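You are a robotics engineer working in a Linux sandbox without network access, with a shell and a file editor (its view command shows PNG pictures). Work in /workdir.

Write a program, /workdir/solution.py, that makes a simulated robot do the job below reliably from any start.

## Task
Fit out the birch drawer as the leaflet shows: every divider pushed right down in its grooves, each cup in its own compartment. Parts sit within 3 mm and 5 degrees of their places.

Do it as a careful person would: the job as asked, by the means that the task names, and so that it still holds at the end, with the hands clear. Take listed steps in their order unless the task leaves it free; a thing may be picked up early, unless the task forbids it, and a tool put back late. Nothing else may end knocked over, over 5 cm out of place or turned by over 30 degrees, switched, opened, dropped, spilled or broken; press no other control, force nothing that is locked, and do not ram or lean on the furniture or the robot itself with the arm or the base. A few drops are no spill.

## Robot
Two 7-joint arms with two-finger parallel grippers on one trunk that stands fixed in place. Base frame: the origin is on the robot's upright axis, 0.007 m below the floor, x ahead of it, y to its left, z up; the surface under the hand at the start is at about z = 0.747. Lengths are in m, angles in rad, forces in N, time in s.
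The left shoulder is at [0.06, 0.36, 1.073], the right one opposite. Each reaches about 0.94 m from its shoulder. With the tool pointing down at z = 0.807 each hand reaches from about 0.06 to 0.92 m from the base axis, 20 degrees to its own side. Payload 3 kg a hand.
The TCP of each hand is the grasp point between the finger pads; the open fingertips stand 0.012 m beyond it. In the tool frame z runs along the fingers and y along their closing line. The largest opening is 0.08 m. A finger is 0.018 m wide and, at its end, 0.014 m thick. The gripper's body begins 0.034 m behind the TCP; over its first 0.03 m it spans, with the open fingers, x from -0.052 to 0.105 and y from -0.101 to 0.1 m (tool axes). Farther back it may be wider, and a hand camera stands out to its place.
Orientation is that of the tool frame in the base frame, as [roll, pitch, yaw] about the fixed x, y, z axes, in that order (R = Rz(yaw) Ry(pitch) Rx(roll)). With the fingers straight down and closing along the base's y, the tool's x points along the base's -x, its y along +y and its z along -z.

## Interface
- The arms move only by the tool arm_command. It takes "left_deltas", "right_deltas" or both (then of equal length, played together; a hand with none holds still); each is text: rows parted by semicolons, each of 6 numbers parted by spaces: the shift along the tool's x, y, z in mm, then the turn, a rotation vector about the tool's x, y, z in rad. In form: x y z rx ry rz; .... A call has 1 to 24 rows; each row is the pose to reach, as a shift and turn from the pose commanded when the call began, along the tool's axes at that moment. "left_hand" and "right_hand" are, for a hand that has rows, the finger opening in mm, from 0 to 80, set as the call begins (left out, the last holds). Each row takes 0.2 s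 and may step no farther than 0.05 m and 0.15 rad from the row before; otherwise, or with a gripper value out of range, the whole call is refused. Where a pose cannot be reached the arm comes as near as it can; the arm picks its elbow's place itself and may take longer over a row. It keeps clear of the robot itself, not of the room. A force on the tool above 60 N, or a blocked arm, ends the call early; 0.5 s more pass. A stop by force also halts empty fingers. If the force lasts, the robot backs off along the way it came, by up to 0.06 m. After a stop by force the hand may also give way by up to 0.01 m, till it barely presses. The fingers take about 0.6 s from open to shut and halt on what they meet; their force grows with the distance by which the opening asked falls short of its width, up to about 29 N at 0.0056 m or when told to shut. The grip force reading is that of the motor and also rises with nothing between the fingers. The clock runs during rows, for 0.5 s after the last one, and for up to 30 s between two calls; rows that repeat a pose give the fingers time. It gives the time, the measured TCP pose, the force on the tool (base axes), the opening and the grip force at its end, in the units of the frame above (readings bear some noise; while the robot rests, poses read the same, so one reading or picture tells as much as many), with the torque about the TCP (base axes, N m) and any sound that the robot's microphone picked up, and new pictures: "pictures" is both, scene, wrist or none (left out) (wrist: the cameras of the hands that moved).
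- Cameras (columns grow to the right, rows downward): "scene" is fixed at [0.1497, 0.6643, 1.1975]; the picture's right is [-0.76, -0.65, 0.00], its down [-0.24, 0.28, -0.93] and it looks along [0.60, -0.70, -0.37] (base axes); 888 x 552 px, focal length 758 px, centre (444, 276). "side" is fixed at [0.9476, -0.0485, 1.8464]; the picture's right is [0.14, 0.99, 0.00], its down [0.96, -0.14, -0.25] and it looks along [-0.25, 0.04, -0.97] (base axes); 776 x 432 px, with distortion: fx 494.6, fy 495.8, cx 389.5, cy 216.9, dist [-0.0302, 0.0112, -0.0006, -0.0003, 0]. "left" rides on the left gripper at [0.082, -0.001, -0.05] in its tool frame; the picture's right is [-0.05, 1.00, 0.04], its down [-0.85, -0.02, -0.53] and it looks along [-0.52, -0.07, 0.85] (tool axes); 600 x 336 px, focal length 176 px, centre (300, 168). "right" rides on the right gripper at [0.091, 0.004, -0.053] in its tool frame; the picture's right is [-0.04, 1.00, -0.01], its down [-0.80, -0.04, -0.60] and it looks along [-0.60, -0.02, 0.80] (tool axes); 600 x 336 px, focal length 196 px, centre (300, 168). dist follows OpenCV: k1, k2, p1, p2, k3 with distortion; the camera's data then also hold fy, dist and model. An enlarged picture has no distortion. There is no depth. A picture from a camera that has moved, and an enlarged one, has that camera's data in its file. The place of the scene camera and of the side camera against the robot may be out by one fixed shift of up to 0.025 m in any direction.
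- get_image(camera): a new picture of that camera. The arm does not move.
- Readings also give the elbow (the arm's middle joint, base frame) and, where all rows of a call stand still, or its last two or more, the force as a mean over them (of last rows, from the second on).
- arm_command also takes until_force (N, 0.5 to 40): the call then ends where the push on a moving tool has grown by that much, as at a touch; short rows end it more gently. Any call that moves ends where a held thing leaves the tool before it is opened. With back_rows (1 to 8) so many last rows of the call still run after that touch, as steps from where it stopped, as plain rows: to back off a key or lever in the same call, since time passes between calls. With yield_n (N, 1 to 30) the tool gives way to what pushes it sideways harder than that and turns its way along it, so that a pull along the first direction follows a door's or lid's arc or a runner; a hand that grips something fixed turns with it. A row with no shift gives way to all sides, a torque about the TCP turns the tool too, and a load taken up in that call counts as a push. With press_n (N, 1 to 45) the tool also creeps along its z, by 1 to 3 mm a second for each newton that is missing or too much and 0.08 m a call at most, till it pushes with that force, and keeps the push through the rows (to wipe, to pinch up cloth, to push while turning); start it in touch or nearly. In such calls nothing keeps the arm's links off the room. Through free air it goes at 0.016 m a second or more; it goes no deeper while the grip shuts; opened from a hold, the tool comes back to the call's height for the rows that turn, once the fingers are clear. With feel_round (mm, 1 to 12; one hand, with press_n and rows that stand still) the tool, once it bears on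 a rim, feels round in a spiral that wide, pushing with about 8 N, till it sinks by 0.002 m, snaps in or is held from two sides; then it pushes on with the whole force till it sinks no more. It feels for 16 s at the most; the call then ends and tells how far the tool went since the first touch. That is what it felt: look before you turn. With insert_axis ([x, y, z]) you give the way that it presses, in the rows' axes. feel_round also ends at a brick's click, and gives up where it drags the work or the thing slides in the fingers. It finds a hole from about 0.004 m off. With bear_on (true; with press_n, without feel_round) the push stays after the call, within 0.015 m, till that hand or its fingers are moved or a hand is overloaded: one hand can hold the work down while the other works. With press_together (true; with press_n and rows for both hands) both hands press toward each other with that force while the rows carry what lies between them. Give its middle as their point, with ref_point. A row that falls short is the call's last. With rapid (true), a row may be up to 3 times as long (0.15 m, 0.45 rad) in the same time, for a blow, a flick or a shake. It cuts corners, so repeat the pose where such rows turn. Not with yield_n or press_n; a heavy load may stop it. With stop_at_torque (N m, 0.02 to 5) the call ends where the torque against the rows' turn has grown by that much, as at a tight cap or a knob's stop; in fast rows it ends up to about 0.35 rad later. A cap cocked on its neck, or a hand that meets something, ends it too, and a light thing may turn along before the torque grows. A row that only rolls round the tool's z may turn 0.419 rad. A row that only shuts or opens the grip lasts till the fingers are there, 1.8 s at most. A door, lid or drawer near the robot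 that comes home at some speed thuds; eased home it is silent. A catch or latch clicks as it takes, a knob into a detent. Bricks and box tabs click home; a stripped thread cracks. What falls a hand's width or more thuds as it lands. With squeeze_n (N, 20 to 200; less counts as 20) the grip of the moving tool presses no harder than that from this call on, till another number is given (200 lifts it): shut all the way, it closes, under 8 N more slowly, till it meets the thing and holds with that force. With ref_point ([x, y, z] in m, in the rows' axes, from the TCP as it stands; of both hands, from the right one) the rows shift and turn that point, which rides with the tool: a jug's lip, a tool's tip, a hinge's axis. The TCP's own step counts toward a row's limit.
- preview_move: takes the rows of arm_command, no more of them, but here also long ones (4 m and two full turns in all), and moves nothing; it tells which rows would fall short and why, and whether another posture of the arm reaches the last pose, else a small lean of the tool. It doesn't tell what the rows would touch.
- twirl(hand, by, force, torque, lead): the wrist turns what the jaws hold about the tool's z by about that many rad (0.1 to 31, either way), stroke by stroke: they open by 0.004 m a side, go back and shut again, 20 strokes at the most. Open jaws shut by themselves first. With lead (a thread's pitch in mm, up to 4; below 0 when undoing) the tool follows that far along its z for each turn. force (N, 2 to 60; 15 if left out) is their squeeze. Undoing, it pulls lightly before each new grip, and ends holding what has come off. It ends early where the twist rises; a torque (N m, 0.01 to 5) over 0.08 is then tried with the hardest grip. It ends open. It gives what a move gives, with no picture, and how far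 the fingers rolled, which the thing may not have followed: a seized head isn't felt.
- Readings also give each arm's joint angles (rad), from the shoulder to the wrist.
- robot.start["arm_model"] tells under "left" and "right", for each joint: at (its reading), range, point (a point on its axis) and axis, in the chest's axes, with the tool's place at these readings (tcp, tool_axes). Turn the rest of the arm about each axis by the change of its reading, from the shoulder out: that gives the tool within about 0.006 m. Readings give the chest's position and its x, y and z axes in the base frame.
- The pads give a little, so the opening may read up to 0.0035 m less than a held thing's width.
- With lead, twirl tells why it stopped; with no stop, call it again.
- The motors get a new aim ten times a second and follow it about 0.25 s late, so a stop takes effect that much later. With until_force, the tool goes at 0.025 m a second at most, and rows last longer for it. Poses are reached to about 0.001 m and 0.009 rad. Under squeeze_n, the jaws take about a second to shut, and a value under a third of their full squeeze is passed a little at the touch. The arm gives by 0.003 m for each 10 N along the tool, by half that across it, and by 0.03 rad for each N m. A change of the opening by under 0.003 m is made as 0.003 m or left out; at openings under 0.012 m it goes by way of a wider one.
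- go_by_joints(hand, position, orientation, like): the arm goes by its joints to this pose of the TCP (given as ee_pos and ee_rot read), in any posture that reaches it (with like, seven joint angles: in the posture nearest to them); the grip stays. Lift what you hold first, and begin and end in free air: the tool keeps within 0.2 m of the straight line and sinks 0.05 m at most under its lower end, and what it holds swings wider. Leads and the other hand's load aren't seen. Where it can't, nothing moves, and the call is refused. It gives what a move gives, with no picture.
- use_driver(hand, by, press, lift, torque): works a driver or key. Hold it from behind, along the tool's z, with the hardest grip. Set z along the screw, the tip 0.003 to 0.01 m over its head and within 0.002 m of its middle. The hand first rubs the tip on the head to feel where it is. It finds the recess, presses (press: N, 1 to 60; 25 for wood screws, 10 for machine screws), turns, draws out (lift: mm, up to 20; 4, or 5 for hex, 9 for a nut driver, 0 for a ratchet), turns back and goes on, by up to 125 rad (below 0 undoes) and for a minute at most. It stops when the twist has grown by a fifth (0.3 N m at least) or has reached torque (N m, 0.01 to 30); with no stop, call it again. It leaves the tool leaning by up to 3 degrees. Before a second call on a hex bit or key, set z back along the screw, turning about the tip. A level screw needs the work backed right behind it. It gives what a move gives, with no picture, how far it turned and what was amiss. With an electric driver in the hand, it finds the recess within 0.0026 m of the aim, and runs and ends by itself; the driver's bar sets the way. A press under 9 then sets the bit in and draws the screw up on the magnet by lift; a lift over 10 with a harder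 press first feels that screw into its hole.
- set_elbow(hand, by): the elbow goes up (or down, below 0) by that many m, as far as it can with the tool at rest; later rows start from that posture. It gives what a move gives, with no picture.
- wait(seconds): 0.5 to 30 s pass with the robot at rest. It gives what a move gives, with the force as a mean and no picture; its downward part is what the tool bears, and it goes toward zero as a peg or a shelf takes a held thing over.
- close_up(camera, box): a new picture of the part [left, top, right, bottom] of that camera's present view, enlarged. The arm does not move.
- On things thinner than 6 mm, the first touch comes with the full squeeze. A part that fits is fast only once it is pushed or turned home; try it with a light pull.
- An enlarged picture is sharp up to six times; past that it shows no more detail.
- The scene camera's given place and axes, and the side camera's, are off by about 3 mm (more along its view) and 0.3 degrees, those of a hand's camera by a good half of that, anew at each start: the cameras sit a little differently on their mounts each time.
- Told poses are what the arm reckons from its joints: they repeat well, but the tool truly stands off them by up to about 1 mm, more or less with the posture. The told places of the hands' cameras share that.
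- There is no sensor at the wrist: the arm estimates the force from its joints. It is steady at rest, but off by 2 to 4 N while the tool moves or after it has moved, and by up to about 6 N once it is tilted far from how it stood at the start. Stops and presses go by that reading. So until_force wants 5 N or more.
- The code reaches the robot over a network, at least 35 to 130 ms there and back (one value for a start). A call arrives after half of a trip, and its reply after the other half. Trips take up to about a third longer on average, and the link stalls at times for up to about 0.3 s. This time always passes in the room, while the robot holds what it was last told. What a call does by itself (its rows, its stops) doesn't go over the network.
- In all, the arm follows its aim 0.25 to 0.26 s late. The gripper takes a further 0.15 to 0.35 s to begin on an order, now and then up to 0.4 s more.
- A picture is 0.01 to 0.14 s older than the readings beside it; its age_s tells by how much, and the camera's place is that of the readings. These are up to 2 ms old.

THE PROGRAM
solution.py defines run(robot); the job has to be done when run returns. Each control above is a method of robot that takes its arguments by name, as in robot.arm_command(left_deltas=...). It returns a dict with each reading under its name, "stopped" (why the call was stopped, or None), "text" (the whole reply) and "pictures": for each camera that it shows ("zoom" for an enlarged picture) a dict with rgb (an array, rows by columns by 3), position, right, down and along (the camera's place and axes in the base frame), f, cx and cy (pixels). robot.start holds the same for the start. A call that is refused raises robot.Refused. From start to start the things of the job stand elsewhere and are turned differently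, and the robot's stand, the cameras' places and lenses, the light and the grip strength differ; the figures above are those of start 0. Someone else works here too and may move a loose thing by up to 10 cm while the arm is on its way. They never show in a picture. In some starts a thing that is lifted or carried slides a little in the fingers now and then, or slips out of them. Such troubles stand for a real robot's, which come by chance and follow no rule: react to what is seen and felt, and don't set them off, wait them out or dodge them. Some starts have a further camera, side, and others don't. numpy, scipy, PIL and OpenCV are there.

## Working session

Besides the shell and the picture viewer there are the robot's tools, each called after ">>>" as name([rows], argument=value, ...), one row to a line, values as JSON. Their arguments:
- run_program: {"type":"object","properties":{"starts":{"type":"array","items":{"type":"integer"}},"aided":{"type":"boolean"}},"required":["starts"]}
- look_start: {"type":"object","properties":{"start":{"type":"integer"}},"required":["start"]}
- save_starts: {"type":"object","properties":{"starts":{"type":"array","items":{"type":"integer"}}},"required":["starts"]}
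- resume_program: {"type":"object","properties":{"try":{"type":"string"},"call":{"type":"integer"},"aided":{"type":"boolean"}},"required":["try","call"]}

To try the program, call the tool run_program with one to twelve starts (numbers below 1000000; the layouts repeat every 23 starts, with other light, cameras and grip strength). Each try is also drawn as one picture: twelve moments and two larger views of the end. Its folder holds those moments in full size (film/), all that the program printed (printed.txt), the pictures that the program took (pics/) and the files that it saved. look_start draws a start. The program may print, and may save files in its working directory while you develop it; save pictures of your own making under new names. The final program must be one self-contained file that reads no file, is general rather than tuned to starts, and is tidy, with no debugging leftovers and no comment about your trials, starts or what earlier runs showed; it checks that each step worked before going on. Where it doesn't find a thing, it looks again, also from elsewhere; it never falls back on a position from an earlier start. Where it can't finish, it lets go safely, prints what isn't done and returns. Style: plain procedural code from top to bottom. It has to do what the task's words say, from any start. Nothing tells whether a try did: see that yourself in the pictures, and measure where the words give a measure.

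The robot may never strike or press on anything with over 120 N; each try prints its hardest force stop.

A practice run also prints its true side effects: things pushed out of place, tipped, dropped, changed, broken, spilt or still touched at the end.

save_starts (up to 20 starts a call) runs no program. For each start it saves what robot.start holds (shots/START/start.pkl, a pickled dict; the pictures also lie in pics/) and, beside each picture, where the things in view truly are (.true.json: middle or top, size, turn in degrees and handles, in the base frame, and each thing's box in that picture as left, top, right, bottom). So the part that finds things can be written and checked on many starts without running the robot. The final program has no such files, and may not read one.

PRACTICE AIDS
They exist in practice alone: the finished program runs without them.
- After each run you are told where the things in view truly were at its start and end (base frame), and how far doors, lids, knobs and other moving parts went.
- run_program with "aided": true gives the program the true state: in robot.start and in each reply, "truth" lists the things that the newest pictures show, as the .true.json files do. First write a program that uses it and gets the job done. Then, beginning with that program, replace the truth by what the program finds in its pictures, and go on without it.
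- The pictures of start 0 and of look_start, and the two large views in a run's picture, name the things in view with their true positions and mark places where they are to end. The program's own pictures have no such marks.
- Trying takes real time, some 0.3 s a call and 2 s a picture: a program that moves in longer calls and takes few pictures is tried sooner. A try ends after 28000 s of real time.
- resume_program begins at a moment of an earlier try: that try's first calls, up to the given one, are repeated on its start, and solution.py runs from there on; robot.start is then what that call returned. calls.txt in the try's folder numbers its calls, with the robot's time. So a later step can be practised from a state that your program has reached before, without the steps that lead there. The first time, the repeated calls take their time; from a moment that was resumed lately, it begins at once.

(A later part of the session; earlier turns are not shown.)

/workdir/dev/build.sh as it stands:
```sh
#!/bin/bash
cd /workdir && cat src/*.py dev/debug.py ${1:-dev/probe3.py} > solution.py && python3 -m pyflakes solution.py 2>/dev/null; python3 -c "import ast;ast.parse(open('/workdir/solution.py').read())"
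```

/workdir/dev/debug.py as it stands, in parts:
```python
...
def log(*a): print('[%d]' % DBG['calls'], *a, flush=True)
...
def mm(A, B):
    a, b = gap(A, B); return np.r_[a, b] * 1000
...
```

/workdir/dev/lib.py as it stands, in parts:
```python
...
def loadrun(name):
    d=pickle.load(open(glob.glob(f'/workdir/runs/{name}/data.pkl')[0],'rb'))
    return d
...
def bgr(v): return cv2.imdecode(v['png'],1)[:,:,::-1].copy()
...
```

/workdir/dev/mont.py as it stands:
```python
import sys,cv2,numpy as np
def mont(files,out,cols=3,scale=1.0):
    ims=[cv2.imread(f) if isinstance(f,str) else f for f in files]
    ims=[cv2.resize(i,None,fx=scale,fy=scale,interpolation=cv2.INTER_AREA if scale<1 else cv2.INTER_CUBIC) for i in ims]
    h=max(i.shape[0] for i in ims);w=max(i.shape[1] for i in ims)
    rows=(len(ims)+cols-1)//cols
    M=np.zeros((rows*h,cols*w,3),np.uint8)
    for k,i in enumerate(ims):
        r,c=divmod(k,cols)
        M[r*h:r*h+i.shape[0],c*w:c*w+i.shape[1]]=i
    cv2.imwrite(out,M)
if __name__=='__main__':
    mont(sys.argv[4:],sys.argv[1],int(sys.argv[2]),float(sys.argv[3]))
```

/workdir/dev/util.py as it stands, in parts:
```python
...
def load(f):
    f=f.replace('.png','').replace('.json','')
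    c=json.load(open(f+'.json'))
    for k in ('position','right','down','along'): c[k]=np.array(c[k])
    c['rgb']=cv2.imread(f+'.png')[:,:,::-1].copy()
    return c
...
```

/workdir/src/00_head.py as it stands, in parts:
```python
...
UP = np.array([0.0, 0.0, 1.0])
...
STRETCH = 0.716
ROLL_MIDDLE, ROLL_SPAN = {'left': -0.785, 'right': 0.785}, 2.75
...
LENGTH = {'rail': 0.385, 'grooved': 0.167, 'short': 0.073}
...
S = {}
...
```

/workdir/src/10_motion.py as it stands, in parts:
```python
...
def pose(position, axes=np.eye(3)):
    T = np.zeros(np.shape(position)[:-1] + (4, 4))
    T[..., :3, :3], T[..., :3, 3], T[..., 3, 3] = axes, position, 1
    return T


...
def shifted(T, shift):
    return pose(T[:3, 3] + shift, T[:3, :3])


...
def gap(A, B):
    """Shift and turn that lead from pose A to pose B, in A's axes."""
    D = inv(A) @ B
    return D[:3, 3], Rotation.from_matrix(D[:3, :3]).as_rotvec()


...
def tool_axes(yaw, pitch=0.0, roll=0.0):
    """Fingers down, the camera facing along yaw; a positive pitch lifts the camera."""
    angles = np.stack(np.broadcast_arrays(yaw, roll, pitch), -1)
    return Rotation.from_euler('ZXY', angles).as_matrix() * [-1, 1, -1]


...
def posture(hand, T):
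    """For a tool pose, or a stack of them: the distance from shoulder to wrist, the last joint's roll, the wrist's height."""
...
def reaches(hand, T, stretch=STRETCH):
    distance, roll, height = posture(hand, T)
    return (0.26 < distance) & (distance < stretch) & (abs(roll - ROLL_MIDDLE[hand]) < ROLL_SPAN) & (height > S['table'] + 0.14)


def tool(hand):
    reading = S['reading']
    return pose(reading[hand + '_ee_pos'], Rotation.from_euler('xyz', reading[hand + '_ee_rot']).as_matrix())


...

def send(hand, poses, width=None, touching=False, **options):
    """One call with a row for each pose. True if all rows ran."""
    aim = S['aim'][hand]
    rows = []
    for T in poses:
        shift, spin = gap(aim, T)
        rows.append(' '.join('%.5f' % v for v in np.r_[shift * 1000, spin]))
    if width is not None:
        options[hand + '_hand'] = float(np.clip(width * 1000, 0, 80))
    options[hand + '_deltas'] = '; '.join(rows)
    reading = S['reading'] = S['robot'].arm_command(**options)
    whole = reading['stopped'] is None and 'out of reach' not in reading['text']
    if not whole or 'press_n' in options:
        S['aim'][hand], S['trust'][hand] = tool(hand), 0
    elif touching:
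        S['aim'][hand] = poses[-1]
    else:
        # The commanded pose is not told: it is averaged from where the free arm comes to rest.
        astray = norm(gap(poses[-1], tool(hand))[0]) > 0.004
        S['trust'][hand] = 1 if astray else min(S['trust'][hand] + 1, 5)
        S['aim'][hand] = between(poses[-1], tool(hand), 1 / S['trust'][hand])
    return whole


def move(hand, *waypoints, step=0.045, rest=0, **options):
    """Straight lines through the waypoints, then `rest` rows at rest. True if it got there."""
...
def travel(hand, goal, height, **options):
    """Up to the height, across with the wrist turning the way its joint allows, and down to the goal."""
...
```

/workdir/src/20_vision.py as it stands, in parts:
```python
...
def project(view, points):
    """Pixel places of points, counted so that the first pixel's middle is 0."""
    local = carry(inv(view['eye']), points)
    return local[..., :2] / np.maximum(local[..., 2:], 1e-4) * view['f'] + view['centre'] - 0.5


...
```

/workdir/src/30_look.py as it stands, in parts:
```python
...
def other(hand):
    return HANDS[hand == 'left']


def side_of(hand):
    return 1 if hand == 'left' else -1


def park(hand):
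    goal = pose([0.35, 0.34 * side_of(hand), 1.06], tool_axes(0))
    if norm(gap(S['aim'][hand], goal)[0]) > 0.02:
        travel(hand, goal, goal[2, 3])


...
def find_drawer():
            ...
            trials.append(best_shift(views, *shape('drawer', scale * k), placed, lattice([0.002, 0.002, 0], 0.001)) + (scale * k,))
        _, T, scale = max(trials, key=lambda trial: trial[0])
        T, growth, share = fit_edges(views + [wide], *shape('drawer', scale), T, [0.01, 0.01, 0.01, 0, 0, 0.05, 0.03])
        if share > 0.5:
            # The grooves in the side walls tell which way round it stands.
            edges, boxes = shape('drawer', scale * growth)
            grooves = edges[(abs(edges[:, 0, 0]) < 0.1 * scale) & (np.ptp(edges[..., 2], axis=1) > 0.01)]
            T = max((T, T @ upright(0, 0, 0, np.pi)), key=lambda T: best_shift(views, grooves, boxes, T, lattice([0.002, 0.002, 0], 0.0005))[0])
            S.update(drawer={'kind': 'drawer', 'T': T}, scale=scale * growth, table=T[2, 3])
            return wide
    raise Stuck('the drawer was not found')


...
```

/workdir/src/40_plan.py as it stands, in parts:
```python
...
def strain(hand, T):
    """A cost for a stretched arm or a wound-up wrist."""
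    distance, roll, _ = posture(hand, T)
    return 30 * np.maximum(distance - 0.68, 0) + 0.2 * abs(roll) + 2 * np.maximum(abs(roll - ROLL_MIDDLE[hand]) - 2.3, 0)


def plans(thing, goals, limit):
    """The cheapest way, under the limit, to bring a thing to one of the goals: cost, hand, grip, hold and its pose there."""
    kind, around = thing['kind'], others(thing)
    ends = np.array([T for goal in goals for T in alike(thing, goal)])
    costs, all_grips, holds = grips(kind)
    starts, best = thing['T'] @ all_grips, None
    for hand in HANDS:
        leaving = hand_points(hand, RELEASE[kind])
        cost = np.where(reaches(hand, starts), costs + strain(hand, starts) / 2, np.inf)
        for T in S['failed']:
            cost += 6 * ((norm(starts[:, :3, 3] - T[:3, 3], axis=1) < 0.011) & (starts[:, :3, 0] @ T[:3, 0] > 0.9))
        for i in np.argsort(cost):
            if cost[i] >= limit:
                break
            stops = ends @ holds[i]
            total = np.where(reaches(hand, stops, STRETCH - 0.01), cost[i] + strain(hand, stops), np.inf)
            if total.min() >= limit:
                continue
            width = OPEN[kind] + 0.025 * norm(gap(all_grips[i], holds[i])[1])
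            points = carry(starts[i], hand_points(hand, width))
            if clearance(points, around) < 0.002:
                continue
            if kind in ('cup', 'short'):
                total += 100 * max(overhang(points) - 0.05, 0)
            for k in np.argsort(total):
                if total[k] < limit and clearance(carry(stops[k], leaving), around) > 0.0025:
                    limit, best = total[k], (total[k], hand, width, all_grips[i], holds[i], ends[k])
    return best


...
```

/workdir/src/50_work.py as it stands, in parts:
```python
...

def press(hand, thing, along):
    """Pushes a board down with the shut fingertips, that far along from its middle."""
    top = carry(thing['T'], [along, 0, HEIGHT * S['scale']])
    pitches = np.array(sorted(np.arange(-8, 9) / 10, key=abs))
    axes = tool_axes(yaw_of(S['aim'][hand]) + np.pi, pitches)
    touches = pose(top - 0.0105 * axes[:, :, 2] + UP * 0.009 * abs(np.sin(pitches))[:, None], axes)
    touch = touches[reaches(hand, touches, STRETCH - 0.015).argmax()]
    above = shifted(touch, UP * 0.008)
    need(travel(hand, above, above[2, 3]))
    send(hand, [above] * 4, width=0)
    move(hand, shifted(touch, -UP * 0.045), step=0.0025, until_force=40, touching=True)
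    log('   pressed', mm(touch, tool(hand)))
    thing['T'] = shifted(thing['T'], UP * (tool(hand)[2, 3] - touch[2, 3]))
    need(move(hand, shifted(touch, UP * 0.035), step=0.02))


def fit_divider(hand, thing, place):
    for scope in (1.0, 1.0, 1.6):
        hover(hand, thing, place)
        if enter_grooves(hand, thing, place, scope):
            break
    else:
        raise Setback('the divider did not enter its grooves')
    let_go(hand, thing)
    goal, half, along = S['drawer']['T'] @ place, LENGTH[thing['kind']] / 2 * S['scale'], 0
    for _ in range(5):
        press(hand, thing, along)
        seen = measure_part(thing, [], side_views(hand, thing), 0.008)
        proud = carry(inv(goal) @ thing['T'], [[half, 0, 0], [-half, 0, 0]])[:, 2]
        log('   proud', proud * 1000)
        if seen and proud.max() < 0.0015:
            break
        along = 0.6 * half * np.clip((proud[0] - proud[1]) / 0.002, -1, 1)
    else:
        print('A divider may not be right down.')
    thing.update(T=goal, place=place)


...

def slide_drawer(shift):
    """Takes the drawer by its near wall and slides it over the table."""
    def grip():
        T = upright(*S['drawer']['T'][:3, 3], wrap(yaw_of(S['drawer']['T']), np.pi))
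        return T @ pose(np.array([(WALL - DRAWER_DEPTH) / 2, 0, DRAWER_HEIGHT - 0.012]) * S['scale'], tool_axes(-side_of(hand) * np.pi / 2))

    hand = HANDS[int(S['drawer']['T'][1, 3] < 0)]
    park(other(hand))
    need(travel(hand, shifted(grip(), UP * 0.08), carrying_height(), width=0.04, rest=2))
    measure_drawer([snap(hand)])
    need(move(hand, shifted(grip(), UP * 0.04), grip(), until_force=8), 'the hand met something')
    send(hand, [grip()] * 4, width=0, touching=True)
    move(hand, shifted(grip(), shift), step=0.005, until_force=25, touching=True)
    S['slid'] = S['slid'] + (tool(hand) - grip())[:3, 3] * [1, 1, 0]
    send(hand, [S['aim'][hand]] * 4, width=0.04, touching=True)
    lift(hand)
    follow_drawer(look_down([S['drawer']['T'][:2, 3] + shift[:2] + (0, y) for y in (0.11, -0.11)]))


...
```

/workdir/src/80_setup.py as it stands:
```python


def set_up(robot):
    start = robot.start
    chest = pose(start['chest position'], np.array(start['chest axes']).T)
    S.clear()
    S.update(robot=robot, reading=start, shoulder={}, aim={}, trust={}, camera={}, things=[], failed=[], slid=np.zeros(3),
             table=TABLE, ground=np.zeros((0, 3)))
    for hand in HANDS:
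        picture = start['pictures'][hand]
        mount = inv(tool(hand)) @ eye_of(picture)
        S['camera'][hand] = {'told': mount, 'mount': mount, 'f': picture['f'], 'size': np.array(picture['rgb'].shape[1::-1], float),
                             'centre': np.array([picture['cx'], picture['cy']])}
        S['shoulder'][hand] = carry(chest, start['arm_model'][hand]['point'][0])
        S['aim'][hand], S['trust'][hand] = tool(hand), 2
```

View /workdir/dev/a.png

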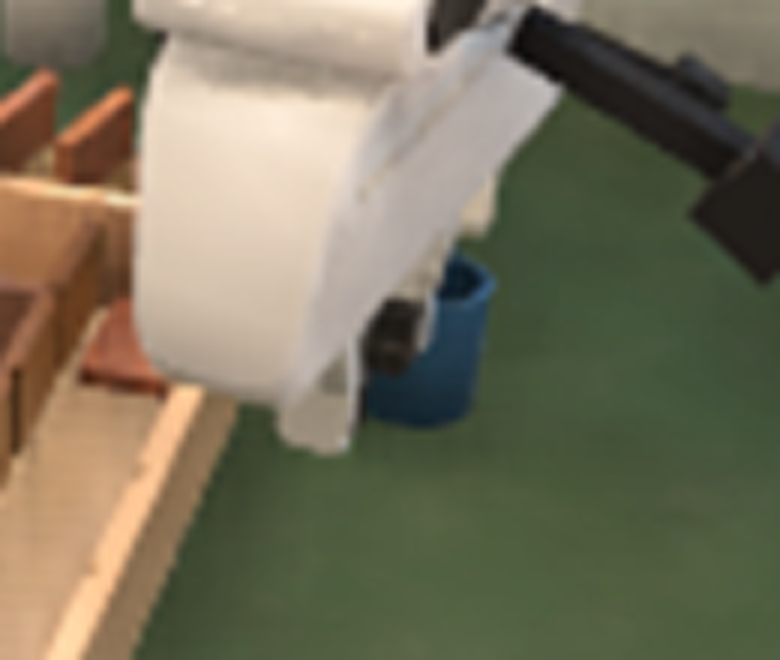

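```bash
cd /workdir && python3 - <<'E'
import cv2,numpy as np
ims=[cv2.resize(cv2.imread('runs/018_start76/film/'+f)[140:260,370:500],None,fx=3,fy=3,interpolation=cv2.INTER_CUBIC) for f in ('08_239s.png','09_300s.png','10_343s.png')]
cv2.imwrite('dev/a.png',np.hstack(ims))
E
```

```text
(no output)
```

View /workdir/dev/a.png

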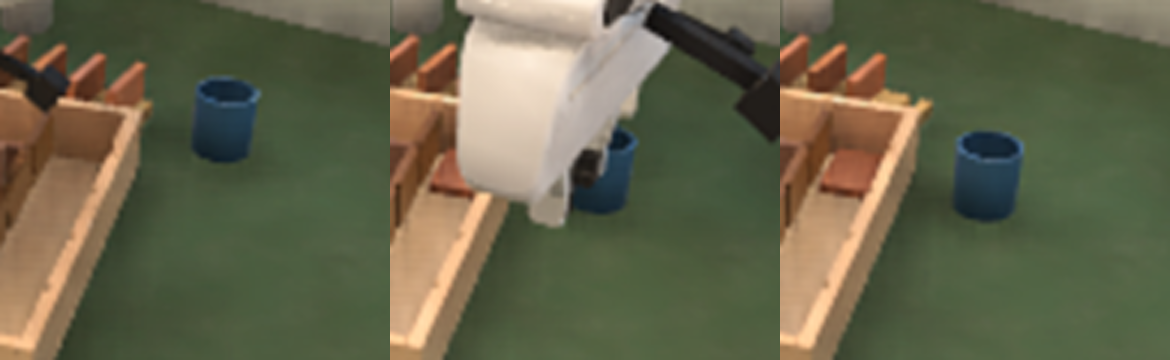

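```bash
cd /workdir && cat > dev/fallen.py <<'E'
exec(open('/workdir/dev/lib.py').read())
KIND = {'long drawer rail': 'rail', 'grooved divider': 'grooved', 'short divider': 'short'}
def case(name):
    d=loadrun(name); vs=d['views'][d['notes'][0]:]
    truth={}
    for v in vs:
        for t in v['truth'] or []: truth[(t['name'],)+tuple(np.round(t['centre'],2))]=t
    truth=[dict(t,kind=KIND.get(t['name'],'cup')) for t in truth.values() if t['name'] in KIND or 'organizer cup' in t['name']]
    return d,vs,truth
E
python3 - <<'E'
exec(open('/workdir/dev/fallen.py').read())
ims=[]
for k in (69,70,71,72,76,77,78):
    d,vs,truth=case('018_start%d'%k)
    for t in truth:
        if t['tilt']>20 or t['centre'][2]>0.8:
            P=np.array(t['centre'])
            v=min(vs[:13],key=lambda v:norm(project(v,P)-[300,168]))
            u,w=project(v,P); im=bgr(v); l=int(np.clip(u-150,0,300)); tp=int(np.clip(w-110,0,116))
            im=im[tp:tp+220,l:l+300].copy(); cv2.putText(im,'%d %s %d'%(k,t['kind'],t['tilt']),(4,16),0,0.5,(0,255,255),1); ims.append(im)
mont(ims,'dev/a.png',5)
E
```

```text
(no output)
```

View /workdir/dev/a.png

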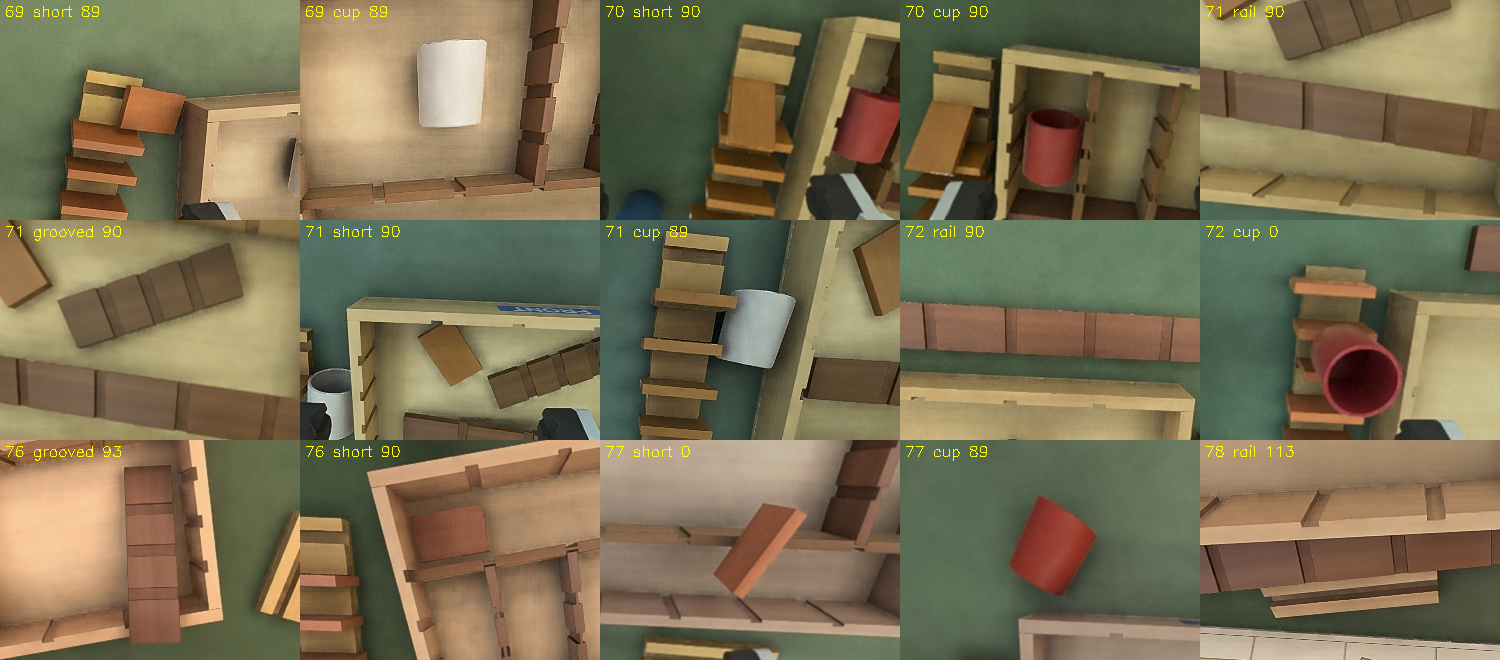

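```bash
cd /workdir && python3 - <<'E'
import re
def sub(f,a,b):
    s=open(f).read(); assert s.count(a)==1,(f,a,s.count(a)); open(f,'w').write(s.replace(a,b))
sub('src/30_look.py','''def park(hand):
    goal = pose([0.35, 0.34 * side_of(hand), 1.06], tool_axes(0))
    if norm(gap(S['aim'][hand], goal)[0]) > 0.02:
        travel(hand, goal, goal[2, 3])
''','''def parked(hand):
    return pose([0.35, 0.34 * side_of(hand), 1.06], tool_axes(0))


def park(hand):
    if norm(gap(S['aim'][hand], parked(hand))[0]) > 0.02:
        travel(hand, parked(hand), S['table'] + 0.18)
''')
sub('src/40_plan.py','''    """A cost for a stretched arm or a wound-up wrist."""
    distance, roll, _ = posture(hand, T)
    return 30 * np.maximum(distance - 0.68, 0) + 0.2 * abs(roll) + 2 * np.maximum(abs(roll - ROLL_MIDDLE[hand]) - 2.3, 0)
''','''    """A cost for a stretched arm, a wound-up wrist or a hand that crowds the parked one."""
    distance, roll, _ = posture(hand, T)
    crowding = norm(T[..., :2, 3] - parked(other(hand))[:2, 3], axis=-1) < 0.28
    return 30 * np.maximum(distance - 0.68, 0) + 0.2 * abs(roll) + 2 * np.maximum(abs(roll - ROLL_MIDDLE[hand]) - 2.3, 0) + 99 * crowding
''')
sub('src/40_plan.py','reaches(hand, stops, STRETCH - 0.01)','reaches(hand, stops, STRETCH - 0.02)')
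sub('src/50_work.py','''def press(hand, thing, along):''','''def press(hand, thing, along, force):''')
sub('src/50_work.py','''    touch = touches[reaches(hand, touches, STRETCH - 0.015).argmax()]
''','''    touch = touches[np.maximum(posture(hand, touches)[0], STRETCH - 0.02).argmin()]
''')
sub('src/50_work.py','''    move(hand, shifted(touch, -UP * 0.045), step=0.0025, until_force=40, touching=True)
    log('   pressed', mm(touch, tool(hand)))
''','''    force += load(hand)
    move(hand, shifted(touch, -UP * 0.006), step=0.0025, touching=True)
    log('   preload', load(hand), force)
    if force - load(hand) > 5:
        move(hand, shifted(touch, -UP * 0.045), step=0.002, until_force=min(force - load(hand), 40), touching=True)
    log('   pressed', mm(touch, tool(hand)), S['reading'][hand + '_force'])
''')
sub('src/10_motion.py','''def send(hand''','''def load(hand):
    return S['reading'][hand + '_force'][2]


def send(hand''')
sub('src/50_work.py','''    goal, half, along = S['drawer']['T'] @ place, LENGTH[thing['kind']] / 2 * S['scale'], 0
    for _ in range(5):
        press(hand, thing, along)
''','''    goal, half = S['drawer']['T'] @ place, LENGTH[thing['kind']] / 2 * S['scale']
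    along, force = 0, 40 * (thing['T'][2, 3] > goal[2, 3] + 0.0015)
    for _ in range(5):
        press(hand, thing, along, force)
''')
sub('src/50_work.py','''        along = 0.6 * half * np.clip((proud[0] - proud[1]) / 0.002, -1, 1)
''','''        along, force = 0.6 * half * np.clip((proud[0] - proud[1]) / 0.002, -1, 1), 52
''')
sub('src/50_work.py','''    S['slid'] = S['slid'] + (tool(hand) - grip())[:3, 3] * [1, 1, 0]
''','')
sub('src/50_work.py','''def slide_drawer(shift):''','''def slid():
    return (S['drawer']['T'][:3, 3] - S['home']) * [1, 1, 0]


def slide_drawer(shift):''')
s=open('src/50_work.py').read().replace("S['slid']","slid()"); open('src/50_work.py','w').write(s)
sub('src/80_setup.py'," slid=np.zeros(3),","")
sub('src/30_look.py',"scale=scale * growth, table=T[2, 3])","home=T[:3, 3], scale=scale * growth, table=T[2, 3])")
E
cat > dev/sub.py <<'E'
def sub(f,a,b):
    s=open(f).read(); assert s.count(a)==1,(f,a,s.count(a)); open(f,'w').write(s.replace(a,b))
E
dev/build.sh
```

```text
(no output)
```

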